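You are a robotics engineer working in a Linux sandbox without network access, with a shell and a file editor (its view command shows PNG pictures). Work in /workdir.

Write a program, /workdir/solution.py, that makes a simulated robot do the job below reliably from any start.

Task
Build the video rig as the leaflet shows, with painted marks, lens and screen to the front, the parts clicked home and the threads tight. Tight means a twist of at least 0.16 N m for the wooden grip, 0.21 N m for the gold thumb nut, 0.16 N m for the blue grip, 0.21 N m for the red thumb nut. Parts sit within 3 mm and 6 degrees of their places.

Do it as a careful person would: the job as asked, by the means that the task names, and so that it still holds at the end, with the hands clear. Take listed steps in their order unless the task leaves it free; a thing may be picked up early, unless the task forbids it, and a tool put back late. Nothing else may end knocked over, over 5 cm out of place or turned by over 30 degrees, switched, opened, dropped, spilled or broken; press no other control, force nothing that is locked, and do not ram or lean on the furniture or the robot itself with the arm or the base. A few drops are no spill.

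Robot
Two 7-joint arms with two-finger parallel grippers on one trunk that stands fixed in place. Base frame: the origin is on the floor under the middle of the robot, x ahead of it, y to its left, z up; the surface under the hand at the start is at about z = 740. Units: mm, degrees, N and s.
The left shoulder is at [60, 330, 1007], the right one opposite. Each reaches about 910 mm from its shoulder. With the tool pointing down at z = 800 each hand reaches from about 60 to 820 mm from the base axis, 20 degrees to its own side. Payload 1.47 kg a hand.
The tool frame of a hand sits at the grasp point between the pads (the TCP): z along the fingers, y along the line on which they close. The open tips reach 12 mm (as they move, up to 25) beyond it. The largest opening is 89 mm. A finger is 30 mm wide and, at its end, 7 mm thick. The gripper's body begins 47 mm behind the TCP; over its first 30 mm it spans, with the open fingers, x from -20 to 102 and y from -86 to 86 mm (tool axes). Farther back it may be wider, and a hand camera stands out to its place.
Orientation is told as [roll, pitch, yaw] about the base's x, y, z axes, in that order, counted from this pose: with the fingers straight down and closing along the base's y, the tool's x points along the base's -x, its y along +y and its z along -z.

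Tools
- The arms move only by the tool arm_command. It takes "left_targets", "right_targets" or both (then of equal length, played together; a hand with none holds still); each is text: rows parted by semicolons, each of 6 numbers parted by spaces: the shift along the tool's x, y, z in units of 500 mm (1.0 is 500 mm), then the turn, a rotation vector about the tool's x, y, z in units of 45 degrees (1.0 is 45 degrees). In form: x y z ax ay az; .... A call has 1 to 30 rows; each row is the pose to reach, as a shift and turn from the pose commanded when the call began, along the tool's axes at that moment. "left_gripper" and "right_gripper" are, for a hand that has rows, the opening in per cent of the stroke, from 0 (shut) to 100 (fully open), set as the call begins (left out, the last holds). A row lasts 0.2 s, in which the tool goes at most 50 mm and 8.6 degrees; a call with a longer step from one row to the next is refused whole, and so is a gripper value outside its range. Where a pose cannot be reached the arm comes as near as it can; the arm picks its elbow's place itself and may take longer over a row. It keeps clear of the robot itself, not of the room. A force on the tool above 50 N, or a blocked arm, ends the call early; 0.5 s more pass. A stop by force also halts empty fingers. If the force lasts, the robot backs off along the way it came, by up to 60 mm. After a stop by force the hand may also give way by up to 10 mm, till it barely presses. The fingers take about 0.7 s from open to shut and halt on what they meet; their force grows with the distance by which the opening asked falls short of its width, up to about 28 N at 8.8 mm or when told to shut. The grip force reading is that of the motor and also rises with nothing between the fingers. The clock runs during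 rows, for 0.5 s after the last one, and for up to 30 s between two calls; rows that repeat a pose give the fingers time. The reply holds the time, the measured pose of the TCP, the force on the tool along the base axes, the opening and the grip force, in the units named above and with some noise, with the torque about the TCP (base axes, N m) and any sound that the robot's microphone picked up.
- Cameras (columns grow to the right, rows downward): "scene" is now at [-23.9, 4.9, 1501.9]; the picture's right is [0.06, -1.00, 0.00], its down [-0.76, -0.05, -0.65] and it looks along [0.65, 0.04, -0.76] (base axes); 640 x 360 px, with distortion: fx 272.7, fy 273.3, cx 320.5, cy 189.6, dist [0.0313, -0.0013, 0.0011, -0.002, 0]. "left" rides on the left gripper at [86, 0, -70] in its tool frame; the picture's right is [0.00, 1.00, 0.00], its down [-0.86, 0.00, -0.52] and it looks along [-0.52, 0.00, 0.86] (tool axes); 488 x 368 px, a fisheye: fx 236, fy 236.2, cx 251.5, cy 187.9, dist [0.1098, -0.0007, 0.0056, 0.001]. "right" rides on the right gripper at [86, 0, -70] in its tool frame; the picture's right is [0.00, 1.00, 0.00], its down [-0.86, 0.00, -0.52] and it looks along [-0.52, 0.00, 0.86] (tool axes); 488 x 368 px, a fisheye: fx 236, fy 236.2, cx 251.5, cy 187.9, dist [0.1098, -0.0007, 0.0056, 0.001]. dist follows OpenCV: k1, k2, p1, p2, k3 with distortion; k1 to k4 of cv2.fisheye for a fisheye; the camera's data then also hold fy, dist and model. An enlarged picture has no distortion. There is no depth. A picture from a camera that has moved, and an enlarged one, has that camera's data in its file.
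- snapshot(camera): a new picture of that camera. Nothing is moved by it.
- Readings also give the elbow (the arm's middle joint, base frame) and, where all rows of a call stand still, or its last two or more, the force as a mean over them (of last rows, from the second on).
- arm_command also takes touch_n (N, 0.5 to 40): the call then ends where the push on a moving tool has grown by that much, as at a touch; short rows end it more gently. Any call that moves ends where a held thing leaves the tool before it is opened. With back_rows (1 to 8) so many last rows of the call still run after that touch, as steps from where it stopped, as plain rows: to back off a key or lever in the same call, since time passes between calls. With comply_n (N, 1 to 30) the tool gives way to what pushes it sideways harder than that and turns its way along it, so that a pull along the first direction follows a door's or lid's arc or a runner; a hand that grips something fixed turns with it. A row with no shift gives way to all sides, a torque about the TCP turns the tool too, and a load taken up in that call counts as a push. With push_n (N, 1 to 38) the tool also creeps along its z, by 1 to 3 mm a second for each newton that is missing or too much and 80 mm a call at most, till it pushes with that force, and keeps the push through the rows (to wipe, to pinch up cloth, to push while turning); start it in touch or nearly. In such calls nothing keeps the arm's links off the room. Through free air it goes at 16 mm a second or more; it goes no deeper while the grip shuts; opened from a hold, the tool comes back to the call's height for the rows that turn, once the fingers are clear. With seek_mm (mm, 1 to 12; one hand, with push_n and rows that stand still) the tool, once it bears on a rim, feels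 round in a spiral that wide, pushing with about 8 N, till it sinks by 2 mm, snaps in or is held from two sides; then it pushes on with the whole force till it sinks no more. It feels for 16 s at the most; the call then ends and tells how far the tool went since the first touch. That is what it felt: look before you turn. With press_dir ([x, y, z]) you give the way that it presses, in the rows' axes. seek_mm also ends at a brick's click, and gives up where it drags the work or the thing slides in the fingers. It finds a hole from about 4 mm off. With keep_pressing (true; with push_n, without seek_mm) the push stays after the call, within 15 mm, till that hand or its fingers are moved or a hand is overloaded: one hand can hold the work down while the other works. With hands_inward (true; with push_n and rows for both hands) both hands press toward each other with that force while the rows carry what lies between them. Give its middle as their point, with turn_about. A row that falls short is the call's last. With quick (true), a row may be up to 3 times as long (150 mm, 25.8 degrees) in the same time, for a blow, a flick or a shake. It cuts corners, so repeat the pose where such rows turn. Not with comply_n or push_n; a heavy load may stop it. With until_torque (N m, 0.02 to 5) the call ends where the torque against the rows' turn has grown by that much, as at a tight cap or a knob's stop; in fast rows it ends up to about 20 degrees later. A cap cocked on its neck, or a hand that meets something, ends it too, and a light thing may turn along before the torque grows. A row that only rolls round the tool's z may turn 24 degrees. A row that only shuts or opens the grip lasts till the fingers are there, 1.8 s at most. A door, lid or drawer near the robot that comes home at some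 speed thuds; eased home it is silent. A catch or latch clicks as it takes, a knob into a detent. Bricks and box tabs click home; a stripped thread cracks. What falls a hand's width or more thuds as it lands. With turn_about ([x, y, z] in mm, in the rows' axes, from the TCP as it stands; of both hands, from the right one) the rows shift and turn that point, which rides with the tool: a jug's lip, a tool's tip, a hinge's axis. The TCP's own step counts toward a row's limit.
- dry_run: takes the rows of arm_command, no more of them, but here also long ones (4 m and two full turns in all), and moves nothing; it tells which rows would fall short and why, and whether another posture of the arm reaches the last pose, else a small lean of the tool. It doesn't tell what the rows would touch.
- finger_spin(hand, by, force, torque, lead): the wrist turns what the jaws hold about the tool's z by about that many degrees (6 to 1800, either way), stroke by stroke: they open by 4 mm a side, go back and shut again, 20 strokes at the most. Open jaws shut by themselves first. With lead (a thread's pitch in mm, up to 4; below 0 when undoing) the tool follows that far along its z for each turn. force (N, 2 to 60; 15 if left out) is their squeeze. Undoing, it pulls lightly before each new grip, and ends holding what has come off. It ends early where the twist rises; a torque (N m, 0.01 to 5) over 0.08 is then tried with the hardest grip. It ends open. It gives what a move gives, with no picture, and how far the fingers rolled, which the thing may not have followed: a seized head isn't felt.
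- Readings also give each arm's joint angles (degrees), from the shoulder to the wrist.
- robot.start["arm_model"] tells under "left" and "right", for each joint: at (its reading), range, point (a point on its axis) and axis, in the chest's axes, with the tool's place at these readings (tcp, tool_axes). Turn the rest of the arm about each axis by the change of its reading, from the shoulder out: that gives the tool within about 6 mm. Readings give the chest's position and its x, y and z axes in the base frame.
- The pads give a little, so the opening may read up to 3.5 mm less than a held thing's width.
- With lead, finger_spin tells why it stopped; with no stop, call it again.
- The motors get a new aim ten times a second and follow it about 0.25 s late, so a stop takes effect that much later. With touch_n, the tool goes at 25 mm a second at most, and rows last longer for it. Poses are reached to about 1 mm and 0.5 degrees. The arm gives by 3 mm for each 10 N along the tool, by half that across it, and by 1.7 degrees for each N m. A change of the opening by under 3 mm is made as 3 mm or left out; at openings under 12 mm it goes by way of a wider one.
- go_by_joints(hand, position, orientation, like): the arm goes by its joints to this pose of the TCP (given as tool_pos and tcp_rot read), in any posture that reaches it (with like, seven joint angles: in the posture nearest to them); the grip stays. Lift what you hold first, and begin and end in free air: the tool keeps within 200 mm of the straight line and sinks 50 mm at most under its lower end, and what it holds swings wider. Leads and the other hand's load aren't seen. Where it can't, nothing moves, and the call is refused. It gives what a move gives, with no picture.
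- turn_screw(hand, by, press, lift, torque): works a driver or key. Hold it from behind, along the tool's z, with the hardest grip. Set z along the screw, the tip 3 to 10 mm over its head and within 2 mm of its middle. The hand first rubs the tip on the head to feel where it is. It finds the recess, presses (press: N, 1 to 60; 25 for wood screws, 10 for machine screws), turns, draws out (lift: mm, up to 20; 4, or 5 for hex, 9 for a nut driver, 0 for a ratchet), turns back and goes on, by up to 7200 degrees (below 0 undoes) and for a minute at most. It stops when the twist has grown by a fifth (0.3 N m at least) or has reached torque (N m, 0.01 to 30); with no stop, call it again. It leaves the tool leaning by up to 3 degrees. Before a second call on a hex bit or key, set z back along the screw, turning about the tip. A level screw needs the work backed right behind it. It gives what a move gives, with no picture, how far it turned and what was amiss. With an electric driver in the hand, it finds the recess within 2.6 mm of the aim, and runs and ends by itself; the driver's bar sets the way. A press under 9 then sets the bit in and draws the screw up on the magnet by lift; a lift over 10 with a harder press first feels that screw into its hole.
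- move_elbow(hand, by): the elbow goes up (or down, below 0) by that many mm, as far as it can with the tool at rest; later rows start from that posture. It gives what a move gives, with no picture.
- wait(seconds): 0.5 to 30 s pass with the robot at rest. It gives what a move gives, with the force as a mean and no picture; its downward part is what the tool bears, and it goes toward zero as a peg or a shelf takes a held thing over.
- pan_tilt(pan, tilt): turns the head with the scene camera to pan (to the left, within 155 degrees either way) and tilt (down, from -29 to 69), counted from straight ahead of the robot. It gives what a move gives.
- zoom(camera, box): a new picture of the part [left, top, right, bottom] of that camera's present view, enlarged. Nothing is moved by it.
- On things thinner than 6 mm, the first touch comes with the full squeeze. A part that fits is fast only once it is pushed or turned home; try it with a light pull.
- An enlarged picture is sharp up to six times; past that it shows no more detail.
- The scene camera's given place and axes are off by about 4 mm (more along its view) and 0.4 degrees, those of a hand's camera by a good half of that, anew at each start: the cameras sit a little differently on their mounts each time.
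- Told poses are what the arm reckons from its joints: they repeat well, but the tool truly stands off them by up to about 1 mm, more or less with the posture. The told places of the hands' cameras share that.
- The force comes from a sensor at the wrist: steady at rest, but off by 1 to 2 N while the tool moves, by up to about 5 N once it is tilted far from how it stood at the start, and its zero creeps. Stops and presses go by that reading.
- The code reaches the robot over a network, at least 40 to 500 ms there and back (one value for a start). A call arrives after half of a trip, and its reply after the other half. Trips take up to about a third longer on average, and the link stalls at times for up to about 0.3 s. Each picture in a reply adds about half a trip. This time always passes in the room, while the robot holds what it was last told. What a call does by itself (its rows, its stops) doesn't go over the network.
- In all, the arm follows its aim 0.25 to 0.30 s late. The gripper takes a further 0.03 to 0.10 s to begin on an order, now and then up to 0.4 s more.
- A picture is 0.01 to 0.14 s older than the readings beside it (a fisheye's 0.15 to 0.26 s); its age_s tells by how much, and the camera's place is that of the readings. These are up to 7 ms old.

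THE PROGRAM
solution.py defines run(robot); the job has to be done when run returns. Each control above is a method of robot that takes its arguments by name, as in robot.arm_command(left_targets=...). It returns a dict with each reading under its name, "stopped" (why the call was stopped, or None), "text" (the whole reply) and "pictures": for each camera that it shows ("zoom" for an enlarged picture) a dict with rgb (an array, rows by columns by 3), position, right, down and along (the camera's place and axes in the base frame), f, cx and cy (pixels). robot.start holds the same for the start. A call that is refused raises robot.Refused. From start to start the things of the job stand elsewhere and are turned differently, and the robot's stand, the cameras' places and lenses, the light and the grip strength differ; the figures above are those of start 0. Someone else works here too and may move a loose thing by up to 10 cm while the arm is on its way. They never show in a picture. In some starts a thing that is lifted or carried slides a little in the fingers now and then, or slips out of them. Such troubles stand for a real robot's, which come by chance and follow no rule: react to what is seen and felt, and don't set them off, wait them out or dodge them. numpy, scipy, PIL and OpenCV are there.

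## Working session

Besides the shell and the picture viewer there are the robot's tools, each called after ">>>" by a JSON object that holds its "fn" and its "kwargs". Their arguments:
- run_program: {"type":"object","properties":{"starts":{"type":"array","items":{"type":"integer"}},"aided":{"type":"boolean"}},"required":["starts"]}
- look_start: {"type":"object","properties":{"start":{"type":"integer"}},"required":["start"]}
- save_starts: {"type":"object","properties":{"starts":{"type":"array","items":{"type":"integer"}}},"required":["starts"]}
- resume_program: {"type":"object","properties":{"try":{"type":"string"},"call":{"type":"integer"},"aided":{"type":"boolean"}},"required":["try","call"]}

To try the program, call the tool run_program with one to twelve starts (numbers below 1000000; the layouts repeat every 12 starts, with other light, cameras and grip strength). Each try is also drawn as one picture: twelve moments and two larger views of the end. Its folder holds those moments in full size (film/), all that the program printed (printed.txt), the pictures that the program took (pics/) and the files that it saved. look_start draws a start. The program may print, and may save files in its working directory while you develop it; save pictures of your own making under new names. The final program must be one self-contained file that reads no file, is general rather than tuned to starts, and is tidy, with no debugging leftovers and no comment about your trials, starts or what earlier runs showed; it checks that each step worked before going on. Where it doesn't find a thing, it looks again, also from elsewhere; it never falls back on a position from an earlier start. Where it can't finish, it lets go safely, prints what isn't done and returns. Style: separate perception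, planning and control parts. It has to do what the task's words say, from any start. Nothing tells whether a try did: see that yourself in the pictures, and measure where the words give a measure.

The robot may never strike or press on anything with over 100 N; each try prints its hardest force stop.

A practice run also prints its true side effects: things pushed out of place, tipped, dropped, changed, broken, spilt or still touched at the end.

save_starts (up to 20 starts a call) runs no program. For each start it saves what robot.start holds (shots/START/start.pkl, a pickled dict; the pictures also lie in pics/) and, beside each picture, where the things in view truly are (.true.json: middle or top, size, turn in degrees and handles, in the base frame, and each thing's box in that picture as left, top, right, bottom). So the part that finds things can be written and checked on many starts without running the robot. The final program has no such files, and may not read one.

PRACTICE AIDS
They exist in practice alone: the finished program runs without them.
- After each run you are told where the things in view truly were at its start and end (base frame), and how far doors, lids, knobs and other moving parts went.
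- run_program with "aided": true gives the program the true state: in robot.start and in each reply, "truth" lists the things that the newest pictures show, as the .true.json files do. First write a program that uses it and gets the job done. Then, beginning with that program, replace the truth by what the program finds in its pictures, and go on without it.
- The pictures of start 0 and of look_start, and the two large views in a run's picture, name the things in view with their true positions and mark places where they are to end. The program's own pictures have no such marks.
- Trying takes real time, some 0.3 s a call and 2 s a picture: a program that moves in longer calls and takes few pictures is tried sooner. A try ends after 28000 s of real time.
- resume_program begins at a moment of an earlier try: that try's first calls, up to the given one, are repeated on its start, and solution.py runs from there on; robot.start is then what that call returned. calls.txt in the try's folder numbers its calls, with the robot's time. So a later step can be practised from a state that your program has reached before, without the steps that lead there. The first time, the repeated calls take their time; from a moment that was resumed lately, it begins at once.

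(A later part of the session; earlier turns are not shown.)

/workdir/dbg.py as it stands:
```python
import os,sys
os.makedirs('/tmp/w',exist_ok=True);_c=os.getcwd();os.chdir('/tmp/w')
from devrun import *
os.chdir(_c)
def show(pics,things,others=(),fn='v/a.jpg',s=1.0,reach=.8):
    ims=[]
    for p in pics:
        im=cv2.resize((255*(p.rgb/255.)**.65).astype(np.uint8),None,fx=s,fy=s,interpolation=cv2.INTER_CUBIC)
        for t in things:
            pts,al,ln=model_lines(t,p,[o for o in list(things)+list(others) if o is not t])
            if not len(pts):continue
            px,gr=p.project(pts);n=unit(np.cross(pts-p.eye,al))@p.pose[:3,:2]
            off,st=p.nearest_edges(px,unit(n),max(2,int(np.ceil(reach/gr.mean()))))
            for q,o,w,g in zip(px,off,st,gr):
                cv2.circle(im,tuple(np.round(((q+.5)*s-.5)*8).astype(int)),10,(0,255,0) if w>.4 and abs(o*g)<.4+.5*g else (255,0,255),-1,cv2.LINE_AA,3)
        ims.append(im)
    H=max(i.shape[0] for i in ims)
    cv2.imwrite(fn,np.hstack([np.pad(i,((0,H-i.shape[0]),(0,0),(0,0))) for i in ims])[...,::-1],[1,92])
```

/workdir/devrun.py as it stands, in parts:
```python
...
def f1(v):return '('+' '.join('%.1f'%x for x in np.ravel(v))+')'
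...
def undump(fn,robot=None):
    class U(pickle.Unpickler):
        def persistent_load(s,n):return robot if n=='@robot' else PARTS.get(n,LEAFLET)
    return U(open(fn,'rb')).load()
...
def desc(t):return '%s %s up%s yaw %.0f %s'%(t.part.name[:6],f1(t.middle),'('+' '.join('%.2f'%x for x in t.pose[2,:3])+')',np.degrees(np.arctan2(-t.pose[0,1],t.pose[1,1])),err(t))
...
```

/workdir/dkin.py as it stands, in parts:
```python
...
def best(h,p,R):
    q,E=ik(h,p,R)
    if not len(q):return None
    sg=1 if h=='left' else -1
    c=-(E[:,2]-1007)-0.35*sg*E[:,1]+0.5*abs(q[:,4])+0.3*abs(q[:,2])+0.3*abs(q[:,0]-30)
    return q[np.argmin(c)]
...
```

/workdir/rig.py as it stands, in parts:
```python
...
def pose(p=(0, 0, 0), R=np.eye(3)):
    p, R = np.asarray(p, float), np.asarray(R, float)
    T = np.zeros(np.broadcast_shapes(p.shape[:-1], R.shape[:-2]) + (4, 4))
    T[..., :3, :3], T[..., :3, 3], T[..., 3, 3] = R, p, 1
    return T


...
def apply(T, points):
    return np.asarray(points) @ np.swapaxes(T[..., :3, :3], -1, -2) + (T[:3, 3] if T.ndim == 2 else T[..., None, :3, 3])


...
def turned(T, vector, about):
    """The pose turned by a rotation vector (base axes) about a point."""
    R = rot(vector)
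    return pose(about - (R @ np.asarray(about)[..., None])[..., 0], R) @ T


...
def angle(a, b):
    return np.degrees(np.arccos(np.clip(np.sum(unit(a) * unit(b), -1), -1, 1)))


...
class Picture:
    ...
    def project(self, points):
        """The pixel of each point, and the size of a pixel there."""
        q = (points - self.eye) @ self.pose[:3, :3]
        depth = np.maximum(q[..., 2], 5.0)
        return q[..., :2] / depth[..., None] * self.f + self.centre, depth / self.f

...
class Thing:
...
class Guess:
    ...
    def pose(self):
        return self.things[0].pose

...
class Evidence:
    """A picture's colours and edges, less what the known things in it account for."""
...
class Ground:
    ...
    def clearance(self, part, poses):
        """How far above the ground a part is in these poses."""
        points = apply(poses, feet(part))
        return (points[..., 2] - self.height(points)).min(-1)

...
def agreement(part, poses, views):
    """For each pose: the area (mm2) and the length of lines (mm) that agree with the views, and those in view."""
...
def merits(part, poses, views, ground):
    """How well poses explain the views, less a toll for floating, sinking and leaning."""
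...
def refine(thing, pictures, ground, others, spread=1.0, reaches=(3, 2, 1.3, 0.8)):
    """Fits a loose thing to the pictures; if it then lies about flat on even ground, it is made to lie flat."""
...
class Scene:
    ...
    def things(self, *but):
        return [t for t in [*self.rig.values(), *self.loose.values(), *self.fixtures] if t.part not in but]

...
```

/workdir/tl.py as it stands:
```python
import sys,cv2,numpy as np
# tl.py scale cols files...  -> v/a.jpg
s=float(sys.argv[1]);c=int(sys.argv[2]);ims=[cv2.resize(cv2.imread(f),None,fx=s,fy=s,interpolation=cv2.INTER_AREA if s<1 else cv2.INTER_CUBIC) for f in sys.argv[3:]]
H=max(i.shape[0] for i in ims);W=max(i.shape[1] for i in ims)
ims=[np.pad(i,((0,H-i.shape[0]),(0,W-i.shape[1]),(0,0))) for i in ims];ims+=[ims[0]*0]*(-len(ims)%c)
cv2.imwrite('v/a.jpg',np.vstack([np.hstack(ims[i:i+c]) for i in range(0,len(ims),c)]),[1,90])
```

View /workdir/v/a.jpg

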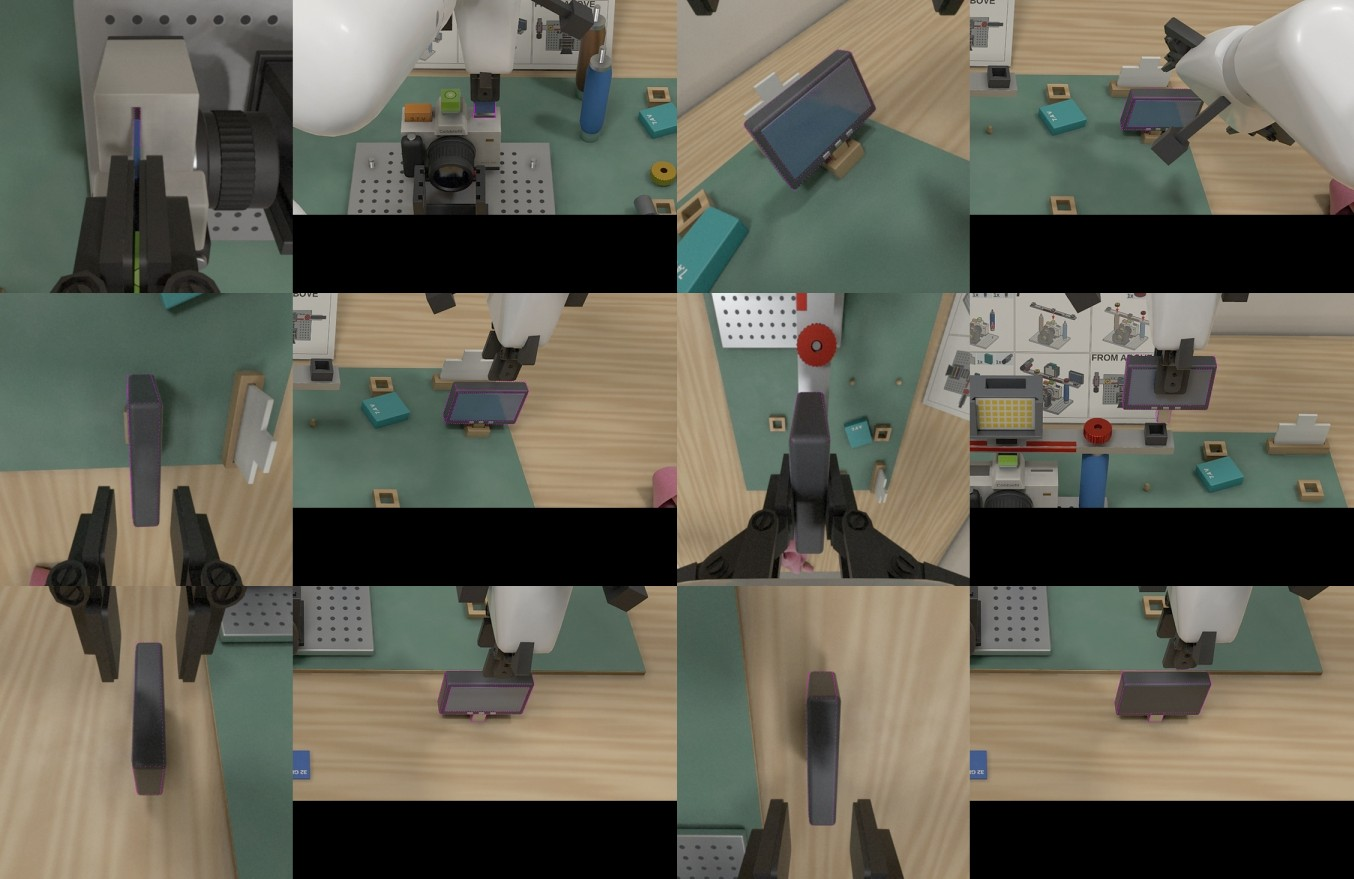

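```bash
cd /workdir && cat > m1.py <<'E'
from dbg import *
import glob
M=PARTS['monitor'];ims=[]
for r in('12','13','14'):
  n=0
  for f in sorted(glob.glob('runs/021_start%s/k/*'%r)):
    if int(f.split('/')[-1][:4])<900 or 'seat' in f:continue
    o=undump(f)
    if o[0].part is not M:continue
    n+=1
    if n not in(1,3,5,8,12,20):continue
    t=o[0];pics=o[1] if 'look' in f else o[2]
    for p in pics:
        for T in M.twins:
            P=t.pose@T
            if angle(p.eye-t.middle,-P[:3,0])<65:
                ys,zs=np.arange(50,-50,-.5),np.arange(82,-4,-.5)
                g=np.array([[(-8,y,z) for y in ys] for z in zs]);px=p.project(apply(P,g.reshape(-1,3)))[0].reshape(len(zs),len(ys),2).astype(np.float32)
                ims.append((255*(cv2.remap(p.rgb,px,None,1)/255.)**.65).astype(np.uint8))
while len(ims)%8:ims.append(ims[0]*0)
cv2.imwrite('v/a.jpg',np.vstack([np.hstack(ims[i:i+8]) for i in range(0,len(ims),8)])[...,::-1])
E
python3 m1.py
```

```text
(no output)
```

View /workdir/v/a.jpg

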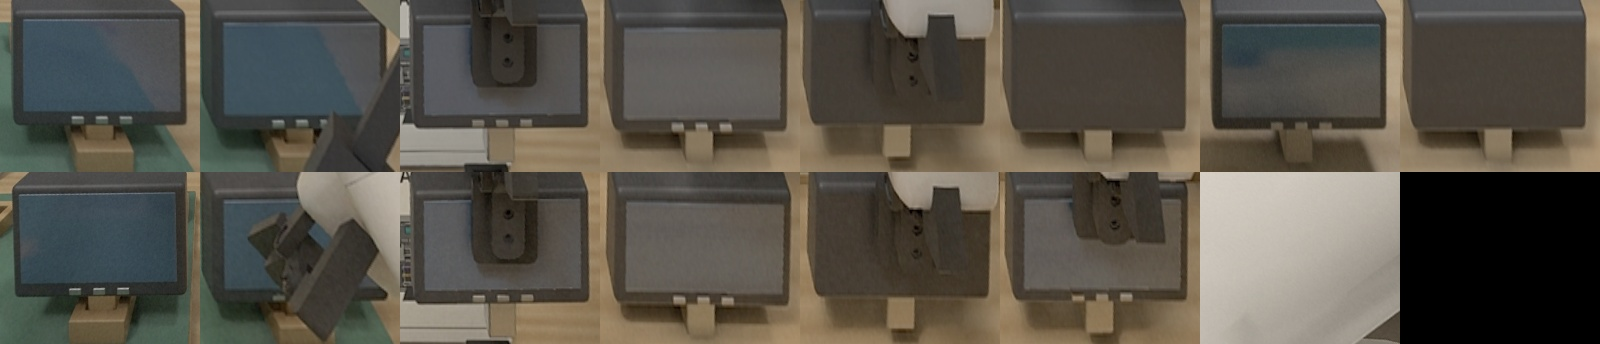

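```bash
cd /workdir && grep -E "^(60[7-9]|6[1-8][0-9]) .*(PLAN|facing|recheck|inhand|TROU|pair|insert|atseat)" runs/021_start12/log.txt | cut -c1-150; python3 tl.py 0.6 2 runs/021_start12/ov/0611_look.jpg runs/021_start12/ov/0615_look.jpg runs/021_start12/ov/0629_look.jpg runs/021_start12/ov/0635_look.jpg runs/021_start12/ov/0648_pair.jpg runs/021_start12/ov/0687_look.jpg
```

```text
607  atseat yellow filter sup 0.95 col 0.86 err(-0.1 -0.4 -0.1) [769.0, 861.0]
607  pair seat-nominal (0.3 0.1 -0.2) (0.1 -0.2 -0.0) held-seat (-1.3 0.4 0.0) (0.1 0.3 0.0)
607 PLAN lens hood left x 4.8 lean 47/45 final cost 8.5 centre (0.0 17.6 76.2)
611  recheck lens h (487.3 395.3 786.4) up(-0.20 -0.00 0.98) yaw 156 err(-0.7 -1.9 -3.3) moved(6.0)
611 PLAN lens hood left x 4.8 lean 12/0 final cost 3.6 centre (0.0 -0.0 82.5)
615  recheck lens h (486.6 393.4 782.6) up(-0.19 -0.98 0.02) yaw -122 err(-1.8 2.9 -1.8) moved(4.3)
615 PLAN lens hood left x 4.8 lean 59/30 final cost 7.7 centre (0.0 -3.5 81.0)
619  recheck lens h (486.5 393.7 783.7) up(-0.18 -0.98 0.01) yaw -117 err(-1.8 3.1 -0.5) moved(1.1)
624 TROUBLE in take : the fingers did not find it as thick as it is
625 PLAN lens hood left x 4.8 lean 60/30 final cost 7.0 centre (0.0 -19.7 76.9)
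629  recheck lens h (490.1 399.1 782.6) up(-0.20 0.98 0.03) yaw 76 err(-1.1 5.0 -2.0) moved(6.5)
629 PLAN lens hood left x 4.8 lean 59/30 final cost 7.2 centre (0.0 19.7 76.9)
635  recheck lens h (489.0 398.0 783.5) up(-0.20 0.98 0.03) yaw 75 err(-2.2 3.9 -1.0) moved(1.7)
645  inhand sup 0.69 seen 785 d (-0.7 -0.5 -0.4) (-0.0 1.2 0.0) doubt (0.5 0.3 0.4 0.3 0.5 0.3) err(-0.5 -3.0 1.7)
645  pair seat-nominal (0.0 0.1 0.3) (-0.1 -0.0 -0.7) held-seat (-3.2 -0.8 88.9) (1.0 0.1 0.0)
648  inhand sup 0.60 seen 792 d (0.1 -0.1 -0.2) (-0.4 0.7 0.1) doubt (0.7 0.3 0.4 0.3 0.7 0.3) err(0.0 -3.1 3.0)
648  pair seat-nominal (0.2 0.2 0.3) (0.0 0.0 -0.3) held-seat (-0.5 0.8 78.2) (0.5 -0.4 -0.5)
648  insert rise 5 tool at seat (529.5 64.5 864.1)
666  inserted False height 61.9
670  atseat lens hood NONE  [739.0, 784.0]
683  atseat lens hood sup 0.32 col 0.69 err(96.0 4.2 50.0) [739.0, 784.0]
683  pair seat-nominal (-0.2 -0.0 0.2) (0.0 -0.2 0.1) held-seat (-0.6 -3.6 1.4) (-2.0 0.1 -1.8)
683 PLAN lens hood left x 4.8 lean 17/15 final cost 5.1 centre (0.0 -20.0 72.8)
687  recheck NONE 
```

View /workdir/v/a.jpg

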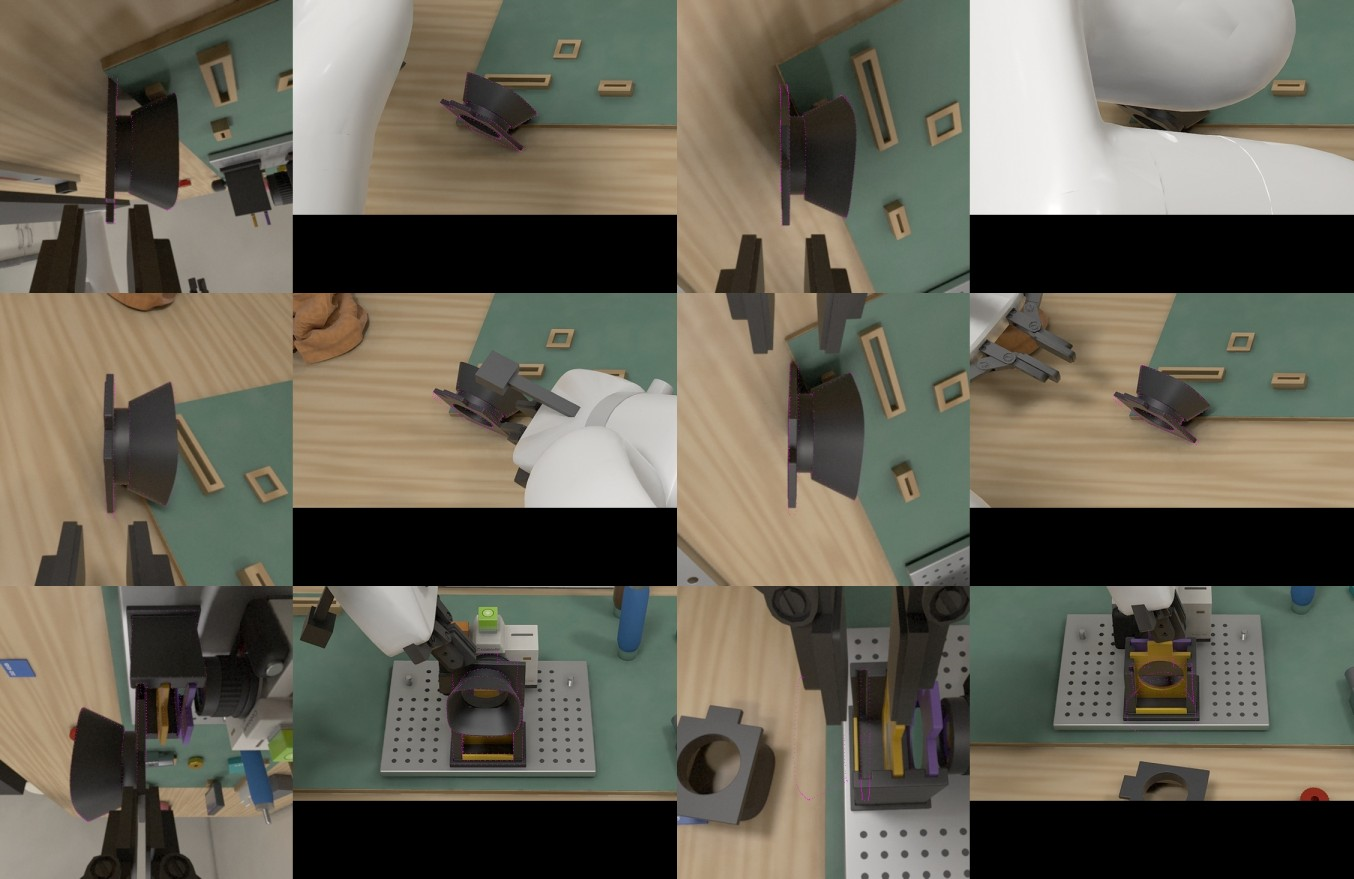

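```bash
cd /workdir && awk '/===== release/,/===== camera/' runs/021_start14/log.txt | grep -E "PLAN|facing|recheck|inhand|TROU|atseat" | cut -c1-120; awk '/===== diffuser/,/HOME/' runs/021_start14/log.txt | grep -E "=====|PLAN|recheck|inhand|TROU|atseat|FAIL|inserted" | cut -c1-130 | uniq -f1 | head -40
```

```text
142  recheck releas (730.8 357.9 757.1) up(-0.00 0.00 1.00) yaw 156 err(-2.2 -0.1 -0.9) moved(3.6)
142  facing (0.0 0.0) unsure
148  recheck releas (732.4 357.6 757.0) up(0.00 0.00 1.00) yaw 156 err(-0.6 -0.4 -1.0) moved(1.6)
148  facing (0.0 -0.9) sure
148 PLAN release plate left y 55.6 lean 15/15 to (320.0 15.0 740.3) cost 6.4 centre (10.3 0.0 9.8)
152  recheck releas (731.4 357.5 757.3) up(0.00 -0.00 1.00) yaw 156 err(-1.6 -0.5 -0.7) moved(1.1)
152  facing (0.0 -0.6) sure
161  inhand sup 0.97 seen 769 d (1.3 0.9 0.4) (-0.3 1.2 0.1) doubt (0.3 0.2 0.3 0.4 0.4 0.3) err(-1.1 0.1 -1.2)
165 PLAN release plate left x 41.6 lean 0/0 final cost 2.3 centre (0.0 0.0 10.0)
169  recheck releas (320.1 14.2 749.1) up(0.00 -0.00 1.00) yaw 90 err(-1.9 -0.8 -0.9) moved(1.4)
169  facing (0.0 0.0) unsure
175 TROUBLE in go : it slipped out of the fingers
202  recheck releas (357.7 17.1 749.0) up(0.00 -0.00 1.00) yaw -101 err(-1.4 0.1 -1.0) moved(0.5)
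202  facing (0.0 -0.7) sure
202 PLAN release plate right x 41.6 lean 0/0 final cost 2.4 centre (0.0 0.0 10.0)
206  recheck releas (357.7 16.9 749.7) up(-0.00 -0.00 1.00) yaw -101 err(-1.3 -0.1 -0.3) moved(0.7)
206  facing (0.0 0.0) unsure
215  inhand sup 0.94 seen 573 d (0.4 0.3 0.2) (-0.3 -0.1 0.1) doubt (0.4 0.3 0.4 0.5 0.3 0.3) err(-0.8 -0.7 -0.4)
215  facing (0.0 0.0) unsure
218  inhand sup 0.95 seen 563 d (-0.2 0.3 0.6) (0.0 -0.2 -0.1) doubt (0.4 0.3 0.4 0.5 0.3 0.3) err(-0.2 0.0 -0.7)
218  facing (0.0 0.0) unsure
231  atseat release plate sup 0.94 col 0.93 err(-1.1 -0.6 -2.3) [761.0, 780.0]
1761 ===== diffuser
1761 PLAN diffuser right y 23.5 lean 15/15 final cost 2.5 centre (0.1 0.0 55.0)
1765  recheck diffus (775.9 -347.7 782.4) up(0.25 -0.86 -0.44) yaw 26 err(-3.2 2.0 7.0) moved(5.7)
1765 TROUBLE in plan : no grasp is free
1765 TROUBLE in persist : no grasp is free
1765 FAILED diffuser no grasp is free
1765 ===== teal battery
1769  recheck teal b (725.9 -197.2 755.5) up(-1.00 -0.00 -0.00) yaw -69  moved(2.1)
1769 PLAN teal battery right y 39.5 lean 0/0 to (440.0 -261.2 747.5) cost 11.6 centre (-2.3 0.0 23.8)
1775  recheck teal b (725.5 -195.6 755.8) up(-1.00 -0.00 -0.00) yaw -69  moved(1.7)
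1784  inhand sup 0.93 seen 123 d (1.5 -0.1 -3.2) (0.0 2.4 -0.0) doubt (0.6 0.3 0.7 0.6 0.6 0.6) 
1788 PLAN teal battery right y 39.5 lean 60/30 final cost 8.0 centre (-2.8 0.0 44.7)
1794  recheck teal b (441.3 -285.0 747.4) up(-1.00 0.00 -0.00) yaw -90  moved(0.7)
1805  inhand sup 0.85 seen 173 d (-1.3 0.6 3.5) (-0.8 14.1 0.2) doubt (0.7 0.3 0.5 0.5 0.8 0.6) 
1808  inhand sup 0.96 seen 160 d (2.2 0.1 -3.8) (0.1 -14.5 -0.1) doubt (0.8 0.3 0.5 0.5 0.9 0.6) 
1811  inhand sup 1.00 seen 159 d (-0.6 0.0 0.1) (-0.1 2.1 0.1) doubt (0.7 0.3 0.5 0.5 0.8 0.6) 
1836  inserted False height 19.1
1840  atseat teal battery NONE  None
1851  atseat teal battery sup 0.95 col 0.91  None
1863  atseat teal battery sup 0.87 col 0.88  None
1863 ===== microphone
1863 PLAN microphone right y 20.8 lean 30/30 final cost 3.7 centre (-15.2 0.0 21.4)
1867  recheck microp (581.4 -321.6 764.0) up(0.00 0.00 1.00) yaw 91  moved(2.2)
1875  inhand sup 0.77 seen 251 d (1.3 -0.3 -2.6) (0.1 2.3 -0.1) doubt (0.5 0.3 0.4 0.6 0.9 0.4) 
1878  inhand sup 0.86 seen 249 d (0.7 -0.2 -0.3) (-0.1 0.8 0.0) doubt (0.5 0.3 0.4 0.6 1.0 0.5) 
1886  inserted True height 4.5
1890  atseat microphone sup 0.73 col 0.91  None
1907  atseat microphone sup 0.82 col 0.91  None
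1907 PLAN microphone left y 20.8 lean 2/0 final cost 1.3 centre (-6.2 0.0 21.2)
1911  recheck microp (630.7 190.7 934.5) up(0.02 -0.05 1.00) yaw -0  moved(1.0)
1917 TROUBLE in take : it is caught on something
1929  atseat microphone sup 0.71 col 0.84  None
1944  atseat microphone sup 0.82 col 0.88  None
1944 PLAN microphone left y 20.8 lean 17/15 final cost 2.1 centre (-15.0 0.0 22.4)
1948  recheck microp (630.3 190.5 934.8) up(0.03 -0.02 1.00) yaw -0  moved(1.3)
1953 TROUBLE in take : it is caught on something
1965  atseat microphone sup 0.72 col 0.85  None
1980  atseat microphone sup 0.80 col 0.88  None
1980 PLAN microphone left y 20.8 lean 3/0 final cost 2.3 centre (33.6 0.0 18.9)
1984  recheck microp (630.0 191.7 933.9) up(0.03 0.02 1.00) yaw 0  moved(0.2)
```

```bash
cd /workdir && python3 tl.py 0.55 2 runs/021_start14/ov/0202_look.jpg runs/021_start14/ov/0218_pair.jpg runs/021_start14/ov/1765_look.jpg runs/021_start14/ov/1805_hand.jpg runs/021_start14/ov/1878_pair.jpg runs/021_start14/ov/1890_pair.jpg; grep -E "^(187[5-9]|188[0-9]|189[0-9]|190[0-7]) .*(pair|INSP|insert|push_n)" runs/021_start14/log.txt | cut -c1-150
```

```text
1875  pair seat-nominal (-0.2 0.1 -0.0) (0.0 -0.0 0.0) held-seat (-2.5 -3.5 27.6) (-0.0 -2.5 0.8)
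1878  pair seat-nominal (-0.1 0.5 -0.1) (-0.0 0.0 0.1) held-seat (-0.3 0.1 15.2) (-0.2 -0.5 -0.6)
1878  insert rise 0 tool at seat (619.0 194.5 956.2)
1881    r r8 push_n=4 @(-0.0 -1.4 9.3) (0.0 28.0 179.5) F (-2.6 -1.8 2.4) T-0.19 -0.60 -0.20 w 21.9
1882    r r8 push_n=9 @(-0.4 -2.0 5.4) (-0.2 28.3 179.6) F (-3.5 -0.6 7.9) T-0.18 -0.58 -0.08 w 21.9
1883    r r8 push_n=15 @(-0.9 -2.6 3.8) (-0.5 29.2 179.7) F (-3.4 -0.7 16.0) T-0.07 -0.41 -0.16 w 21.9 heard: snap
1884    r r6 push_n=6.3 @(-0.4 -2.4 4.0) (-0.2 28.3 179.8) F (-2.3 0.1 6.3) T-0.10 -0.41 -0.09 w 21.9
1885    r r6 push_n=2.6 @(-0.3 -2.3 4.0) (-0.2 28.2 179.8) F (-2.1 0.7 2.2) T-0.04 -0.49 -0.07 w 21.9
1886    r r6 push_n=1 @(-0.4 -2.5 4.0) (-0.3 28.2 179.8) F (-1.4 3.1 0.3) T-0.03 -0.47 -0.07 w 21.9
1886  inserted True height 4.5
1890  pair seat-nominal (0.2 -0.4 -0.1) (0.1 0.0 -0.1) held-seat (0.0 -1.0 4.8) (0.2 -2.0 -0.4)
1890  INSPECT microphone fast True (1.0 4.8 2.1)
1896    l r8 push_n=7 (639.5 192.3 968.8) (-0.1 0.1 179.5) F (-0.1 0.7 7.8) T-0.01 0.08 -0.04 w 0.0
1897    l r8 push_n=15 (639.7 192.4 968.7) (0.1 0.0 179.5) F (-0.7 0.4 15.2) T0.00 0.05 -0.03 w 0.0
1898    l r8 push_n=23 (639.6 192.4 968.6) (-0.1 0.1 179.5) F (-0.1 0.2 23.6) T-0.03 0.05 -0.03 w 0.0
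1899    l r8 push_n=30 (639.5 192.5 968.6) (0.1 0.1 179.6) F (1.2 0.6 29.5) T-0.03 -0.02 -0.04 w 0.0
1900    l r8 push_n=36 (639.5 192.6 968.5) (0.0 0.1 179.6) F (1.2 0.1 35.5) T-0.05 -0.04 -0.04 w 0.0
1901    l r6 push_n=15.1 (639.5 192.5 968.7) (0.1 0.0 179.5) F (1.1 -0.6 15.6) T-0.08 -0.05 -0.01 w 0.0
1902    l r6 push_n=6.4 (639.3 192.6 968.8) (0.1 -0.1 179.5) F (1.8 -0.5 6.7) T-0.08 -0.12 -0.02 w 0.0
1903    l r6 push_n=2.7 (639.2 192.6 968.8) (0.1 0.0 179.4) F (1.7 0.1 2.3) T-0.09 -0.09 -0.03 w 0.0
1904    l r6 push_n=1 (639.1 192.5 968.8) (0.1 -0.3 179.4) F (0.3 0.4 0.4) T-0.07 -0.01 -0.02 w 0.0
1907  pair seat-nominal (-0.3 1.3 0.1) (-0.0 -0.0 -0.2) held-seat (0.7 -3.8 1.7) (-0.1 -1.6 0.0)
1907  INSPECT microphone fast False (3.8 1.7 1.6)
```

View /workdir/v/a.jpg

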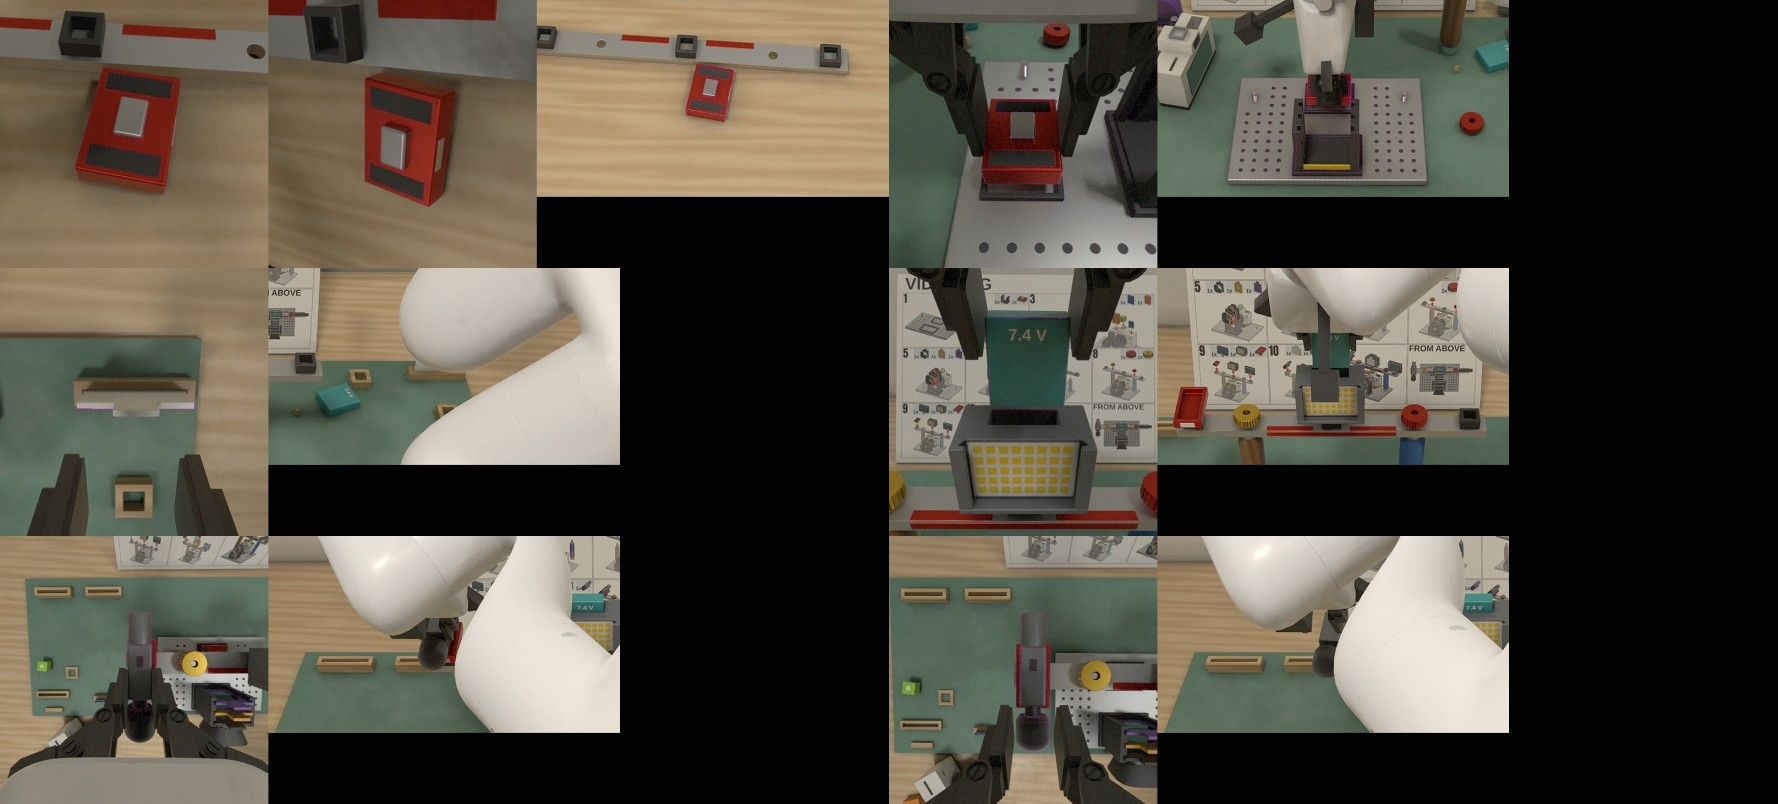

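```bash
cd /workdir && cat > m2.py <<'E'
from dbg import *
H=PARTS['lens hood']
os_=[undump('runs/021_start12/k/%s_look.pkl'%n) for n in('0611','0615','0619')]
t=os_[0][0];ground,others=os_[0][2:]
print(desc(t))
allp=[p for o in os_ for p in o[1]]
for name,pics in [('611',os_[0][1]),('615',os_[1][1]),('all',allp)]:
    views=[Evidence(p,ground,others) for p in pics]
    for k in range(4):
        T=t.pose@turned(np.eye(4),90*k*X,np.array([0,0,39.8]))
        g=refine(Thing(H,T),pics,ground,others,1.5,(5,4,3,2,1.3,.8))
        print(name,k,desc(g.things[0]),'sup %.2f seen %.0f merit %.0f'%(g.support,g.seen,merits(H,g.pose[None],views,ground)[0]),f1(agreement(H,g.pose[None],views)),'clear %.1f'%ground.clearance(H,g.pose))
        if name=='all' and (k==0 or g.support>best.support):best=g
show([allp[i] for i in(0,1,2,4)],best.things,others,s=1.0)
E
python3 m2.py
```

```text
lens h (488.8 400.3 783.7) up(-0.18 0.98 -0.03) yaw 57 
611 0 lens h (489.0 398.9 783.9) up(-0.20 0.98 0.05) yaw 77  sup 0.67 seen 1140 merit 305 (3965.3 292.1 5384.1 1189.3) clear 3.7
611 1 lens h (488.4 394.7 780.6) up(-0.20 -0.02 -0.98) yaw -24  sup 0.70 seen 955 merit 263 (4041.3 322.1 4654.4 913.0) clear -6.3
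611 2 lens h (486.5 391.9 783.4) up(-0.20 -0.98 -0.01) yaw -111  sup 0.67 seen 954 merit 358 (4470.0 321.1 5147.2 1189.5) clear 3.7
611 3 lens h (487.3 395.3 786.4) up(-0.20 -0.00 0.98) yaw 156  sup 0.88 seen 1019 merit 350 (4942.7 260.5 5703.5 1077.9) clear -0.3
615 0 lens h (488.9 398.8 782.7) up(-0.19 0.98 -0.01) yaw 64  sup 0.80 seen 601 merit 313 (2642.0 259.0 2933.4 617.4) clear 2.5
615 1 lens h (488.3 395.8 779.9) up(-0.19 -0.04 -0.98) yaw -25  sup 0.83 seen 443 merit 164 (2600.8 191.1 2766.0 526.7) clear -7.0
615 2 lens h (486.6 393.5 782.8) up(-0.19 -0.98 0.03) yaw -123  sup 0.85 seen 468 merit 410 (2915.9 323.3 3074.2 592.0) clear 2.3
615 3 lens h (487.7 396.1 785.4) up(-0.20 0.00 0.98) yaw 156  sup 0.84 seen 415 merit 275 (2613.2 215.9 2661.6 568.5) clear -1.2
all 0 lens h (489.5 398.4 783.3) up(-0.20 0.98 0.03) yaw 75  sup 0.66 seen 2199 merit 829 (9974.9 772.3 12395.3 2896.2) clear 3.3
all 1 lens h (488.9 395.5 780.1) up(-0.20 -0.02 -0.98) yaw -24  sup 0.71 seen 2158 merit 614 (9728.9 747.7 10569.6 2164.6) clear -6.8
all 2 lens h (487.1 393.1 783.2) up(-0.20 -0.98 0.05) yaw -128  sup 0.64 seen 2169 merit 928 (10174.5 852.9 11965.3 2908.3) clear 3.0
all 3 lens h (487.9 396.0 785.9) up(-0.20 -0.00 0.98) yaw 156  sup 0.86 seen 2223 merit 950 (10520.5 745.5 11825.1 2473.0) clear -0.8
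```

View /workdir/v/a.jpg

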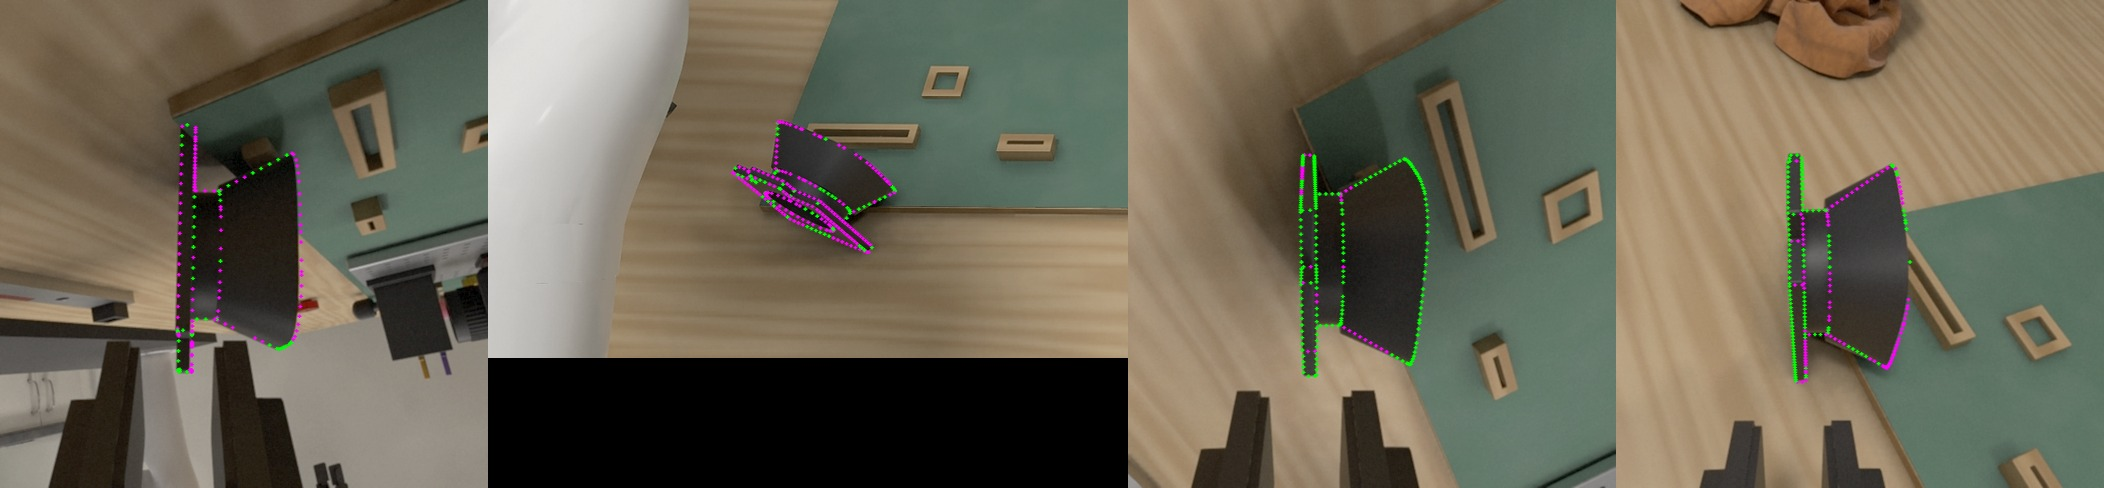

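```bash
cd /workdir && n=$(grep -n "===== orange" runs/021_start17/log.txt | cut -d: -f1); tail -n +$n runs/021_start17/log.txt | grep -E "PLAN|TROU|=====|FAIL|inserted|pressed|force" | cut -c1-120 | uniq -f1 | head -24; for r in 12 13 14; do echo "-- $r"; grep -E "=====|inserted|press at|pressed|INSPECT|push_n=1 " runs/021_start$r/log.txt | awk '/=====/{p=$3" "$4} /press at/{z=$6;sub(/\)/,"",z);inp=1} /push_n=1 /{if(inp){t=$7;sub(/\)/,"",t)}} /inserted/{printf "%s: ins %s %s | ",p,$3,$5} /pressed/{if(c[p]++<1)printf "%s: press %s %.1f | ",p,$3,t-z;inp=0}' | cut -c1-900; echo; done; grep -h "atseat top bar\|atseat blue\|atseat wood\|atseat gold\|atseat red" runs/021_start1[234]/log.txt | cut -c1-110
```

```text
221 ===== orange battery
225 PLAN orange battery left z 43.7 lean 2/0 to (320.0 -21.9 747.7) cost 12.6 centre (-2.2 0.0 21.8)
241 PLAN orange battery right y 29.7 lean 30/60 to (320.0 0.0 740.4) cost 9.0 centre (-4.4 0.0 39.7)
260 PLAN orange battery left x 14.6 lean 0/0 final cost 1.8 centre (0.0 0.0 40.6)
301  inserted True height 5.4
318  pressed False
335 PLAN orange battery left x 14.6 lean 2/0 final cost 2.1 centre (0.0 0.0 40.6)
344 TROUBLE in take : it is caught on something
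369  pressed False
386 PLAN orange battery left x 14.6 lean 2/0 final cost 2.4 centre (0.0 0.0 40.6)
396 TROUBLE in take : it is caught on something
423  pressed False
440 PLAN orange battery left x 14.6 lean 1/0 final cost 2.6 centre (0.0 6.0 40.6)
449 TROUBLE in take : it is caught on something
474  pressed False
491 FAILED orange battery it is caught on something
491 ===== bubble level
491 PLAN bubble level left x 20.6 lean 15/15 final cost 2.3 centre (0.0 -1.2 18.6)
516  inserted True height 0.2
520 ===== memory card
536 PLAN memory card left x 2.1 lean 23/0 final cost 3.2 centre (0.0 0.0 28.6)
540 PLAN memory card left x 2.1 lean 0/0 final cost 2.1 centre (0.0 0.0 28.6)
546 PLAN memory card left x 2.1 lean 0/0 final cost 2.0 centre (0.0 0.0 28.6)
560 TROUBLE in aim : it is not in the hand as it should be
-- 12
filter holder: ins True 0.3 | release plate: ins True -0.3 | camera : ins False 2.7 | camera : press True 0.7 | orange battery: ins True 5.6 | orange battery: press False 5.2 | bubble level: ins True 0.7 | purple filter: ins False -0.2 | yellow filter: ins False 13.6 | lens hood: ins False 61.9 | lens hood: ins False 9.0 | wooden grip: ins False 5.5 | blue grip: ins False 5.5 | top bar: ins False 1.4 | gold thumb: ins False 7.2 | red thumb: ins False 9.2 | mic mount: ins True 1.3 | LED light: ins True -0.6 | diffuser : ins False 2.2 | teal battery: ins False 16.0 | teal battery: press True 1.9 | microphone : ins True 0.5 | 

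-- 13
filter holder: ins True 0.4 | release plate: ins True -0.4 | camera : ins False 3.8 | camera : press True 0.1 | orange battery: ins True 5.1 | orange battery: press False 4.9 | bubble level: ins True 0.2 | purple filter: ins False 0.1 | yellow filter: ins False -0.1 | lens hood: ins False 9.5 | wooden grip: ins False 4.7 | blue grip: ins False 4.8 | 

-- 14
filter holder: ins False 4.7 | filter holder: press True 0.8 | release plate: ins True -0.3 | camera : ins False 4.5 | camera : press False 0.9 | camera : ins False 3.3 | camera : ins False 3.3 | camera : ins False 3.2 | camera : ins False 3.1 | camera : ins False 3.1 | camera : ins False 3.2 | camera : ins False 2.6 | camera : ins False 2.7 | purple filter: ins False 0.1 | yellow filter: ins False -0.1 | lens hood: ins False 4.6 | wooden grip: ins False 5.1 | blue grip: ins False 6.8 | top bar: ins False 1.5 | gold thumb: ins False 7.9 | red thumb: ins False 8.8 | mic mount: ins True 0.8 | LED light: ins True 1.3 | teal battery: ins False 19.1 | teal battery: press True 2.5 | microphone : ins True 4.5 | microphone : press False 1.3 | 

989  atseat wooden grip sup 0.88 col 0.94 err(-0.0 0.4 -0.2) [761.0, 907.0]
1020  atseat blue grip sup 0.88 col 0.96 err(-0.2 -0.3 -0.4) [761.0, 907.0]
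1120  atseat top bar sup 0.82 col 0.92 err(0.6 -0.2 -1.5) [886.0, 909.0]
1170  atseat gold thumb nut sup 0.91 col 1.00 err(-0.2 -0.3 0.1) [896.0, 911.0]
1203  atseat red thumb nut sup 0.88 col 0.99 err(-0.3 -0.3 -0.4) [896.0, 911.0]
742  atseat wooden grip sup 0.85 col 0.97 err(1.3 -0.3 -0.3) [761.0, 907.0]
793  atseat blue grip sup 0.86 col 0.97 err(-0.5 -0.5 0.2) [761.0, 907.0]
911  atseat wooden grip sup 0.82 col 0.96 err(-0.9 -0.8 0.1) [761.0, 907.0]
960  atseat blue grip sup 0.53 col 0.68 err(-1.0 0.5 1.6) [761.0, 907.0]
1030  atseat top bar sup 0.85 col 0.93 err(-0.7 -1.0 -0.5) [886.0, 909.0]
1082  atseat gold thumb nut sup 0.91 col 1.00 err(-1.9 -0.7 0.1) [896.0, 911.0]
1119  atseat red thumb nut sup 0.93 col 0.99 err(-0.9 0.3 -0.8) [896.0, 911.0]
```

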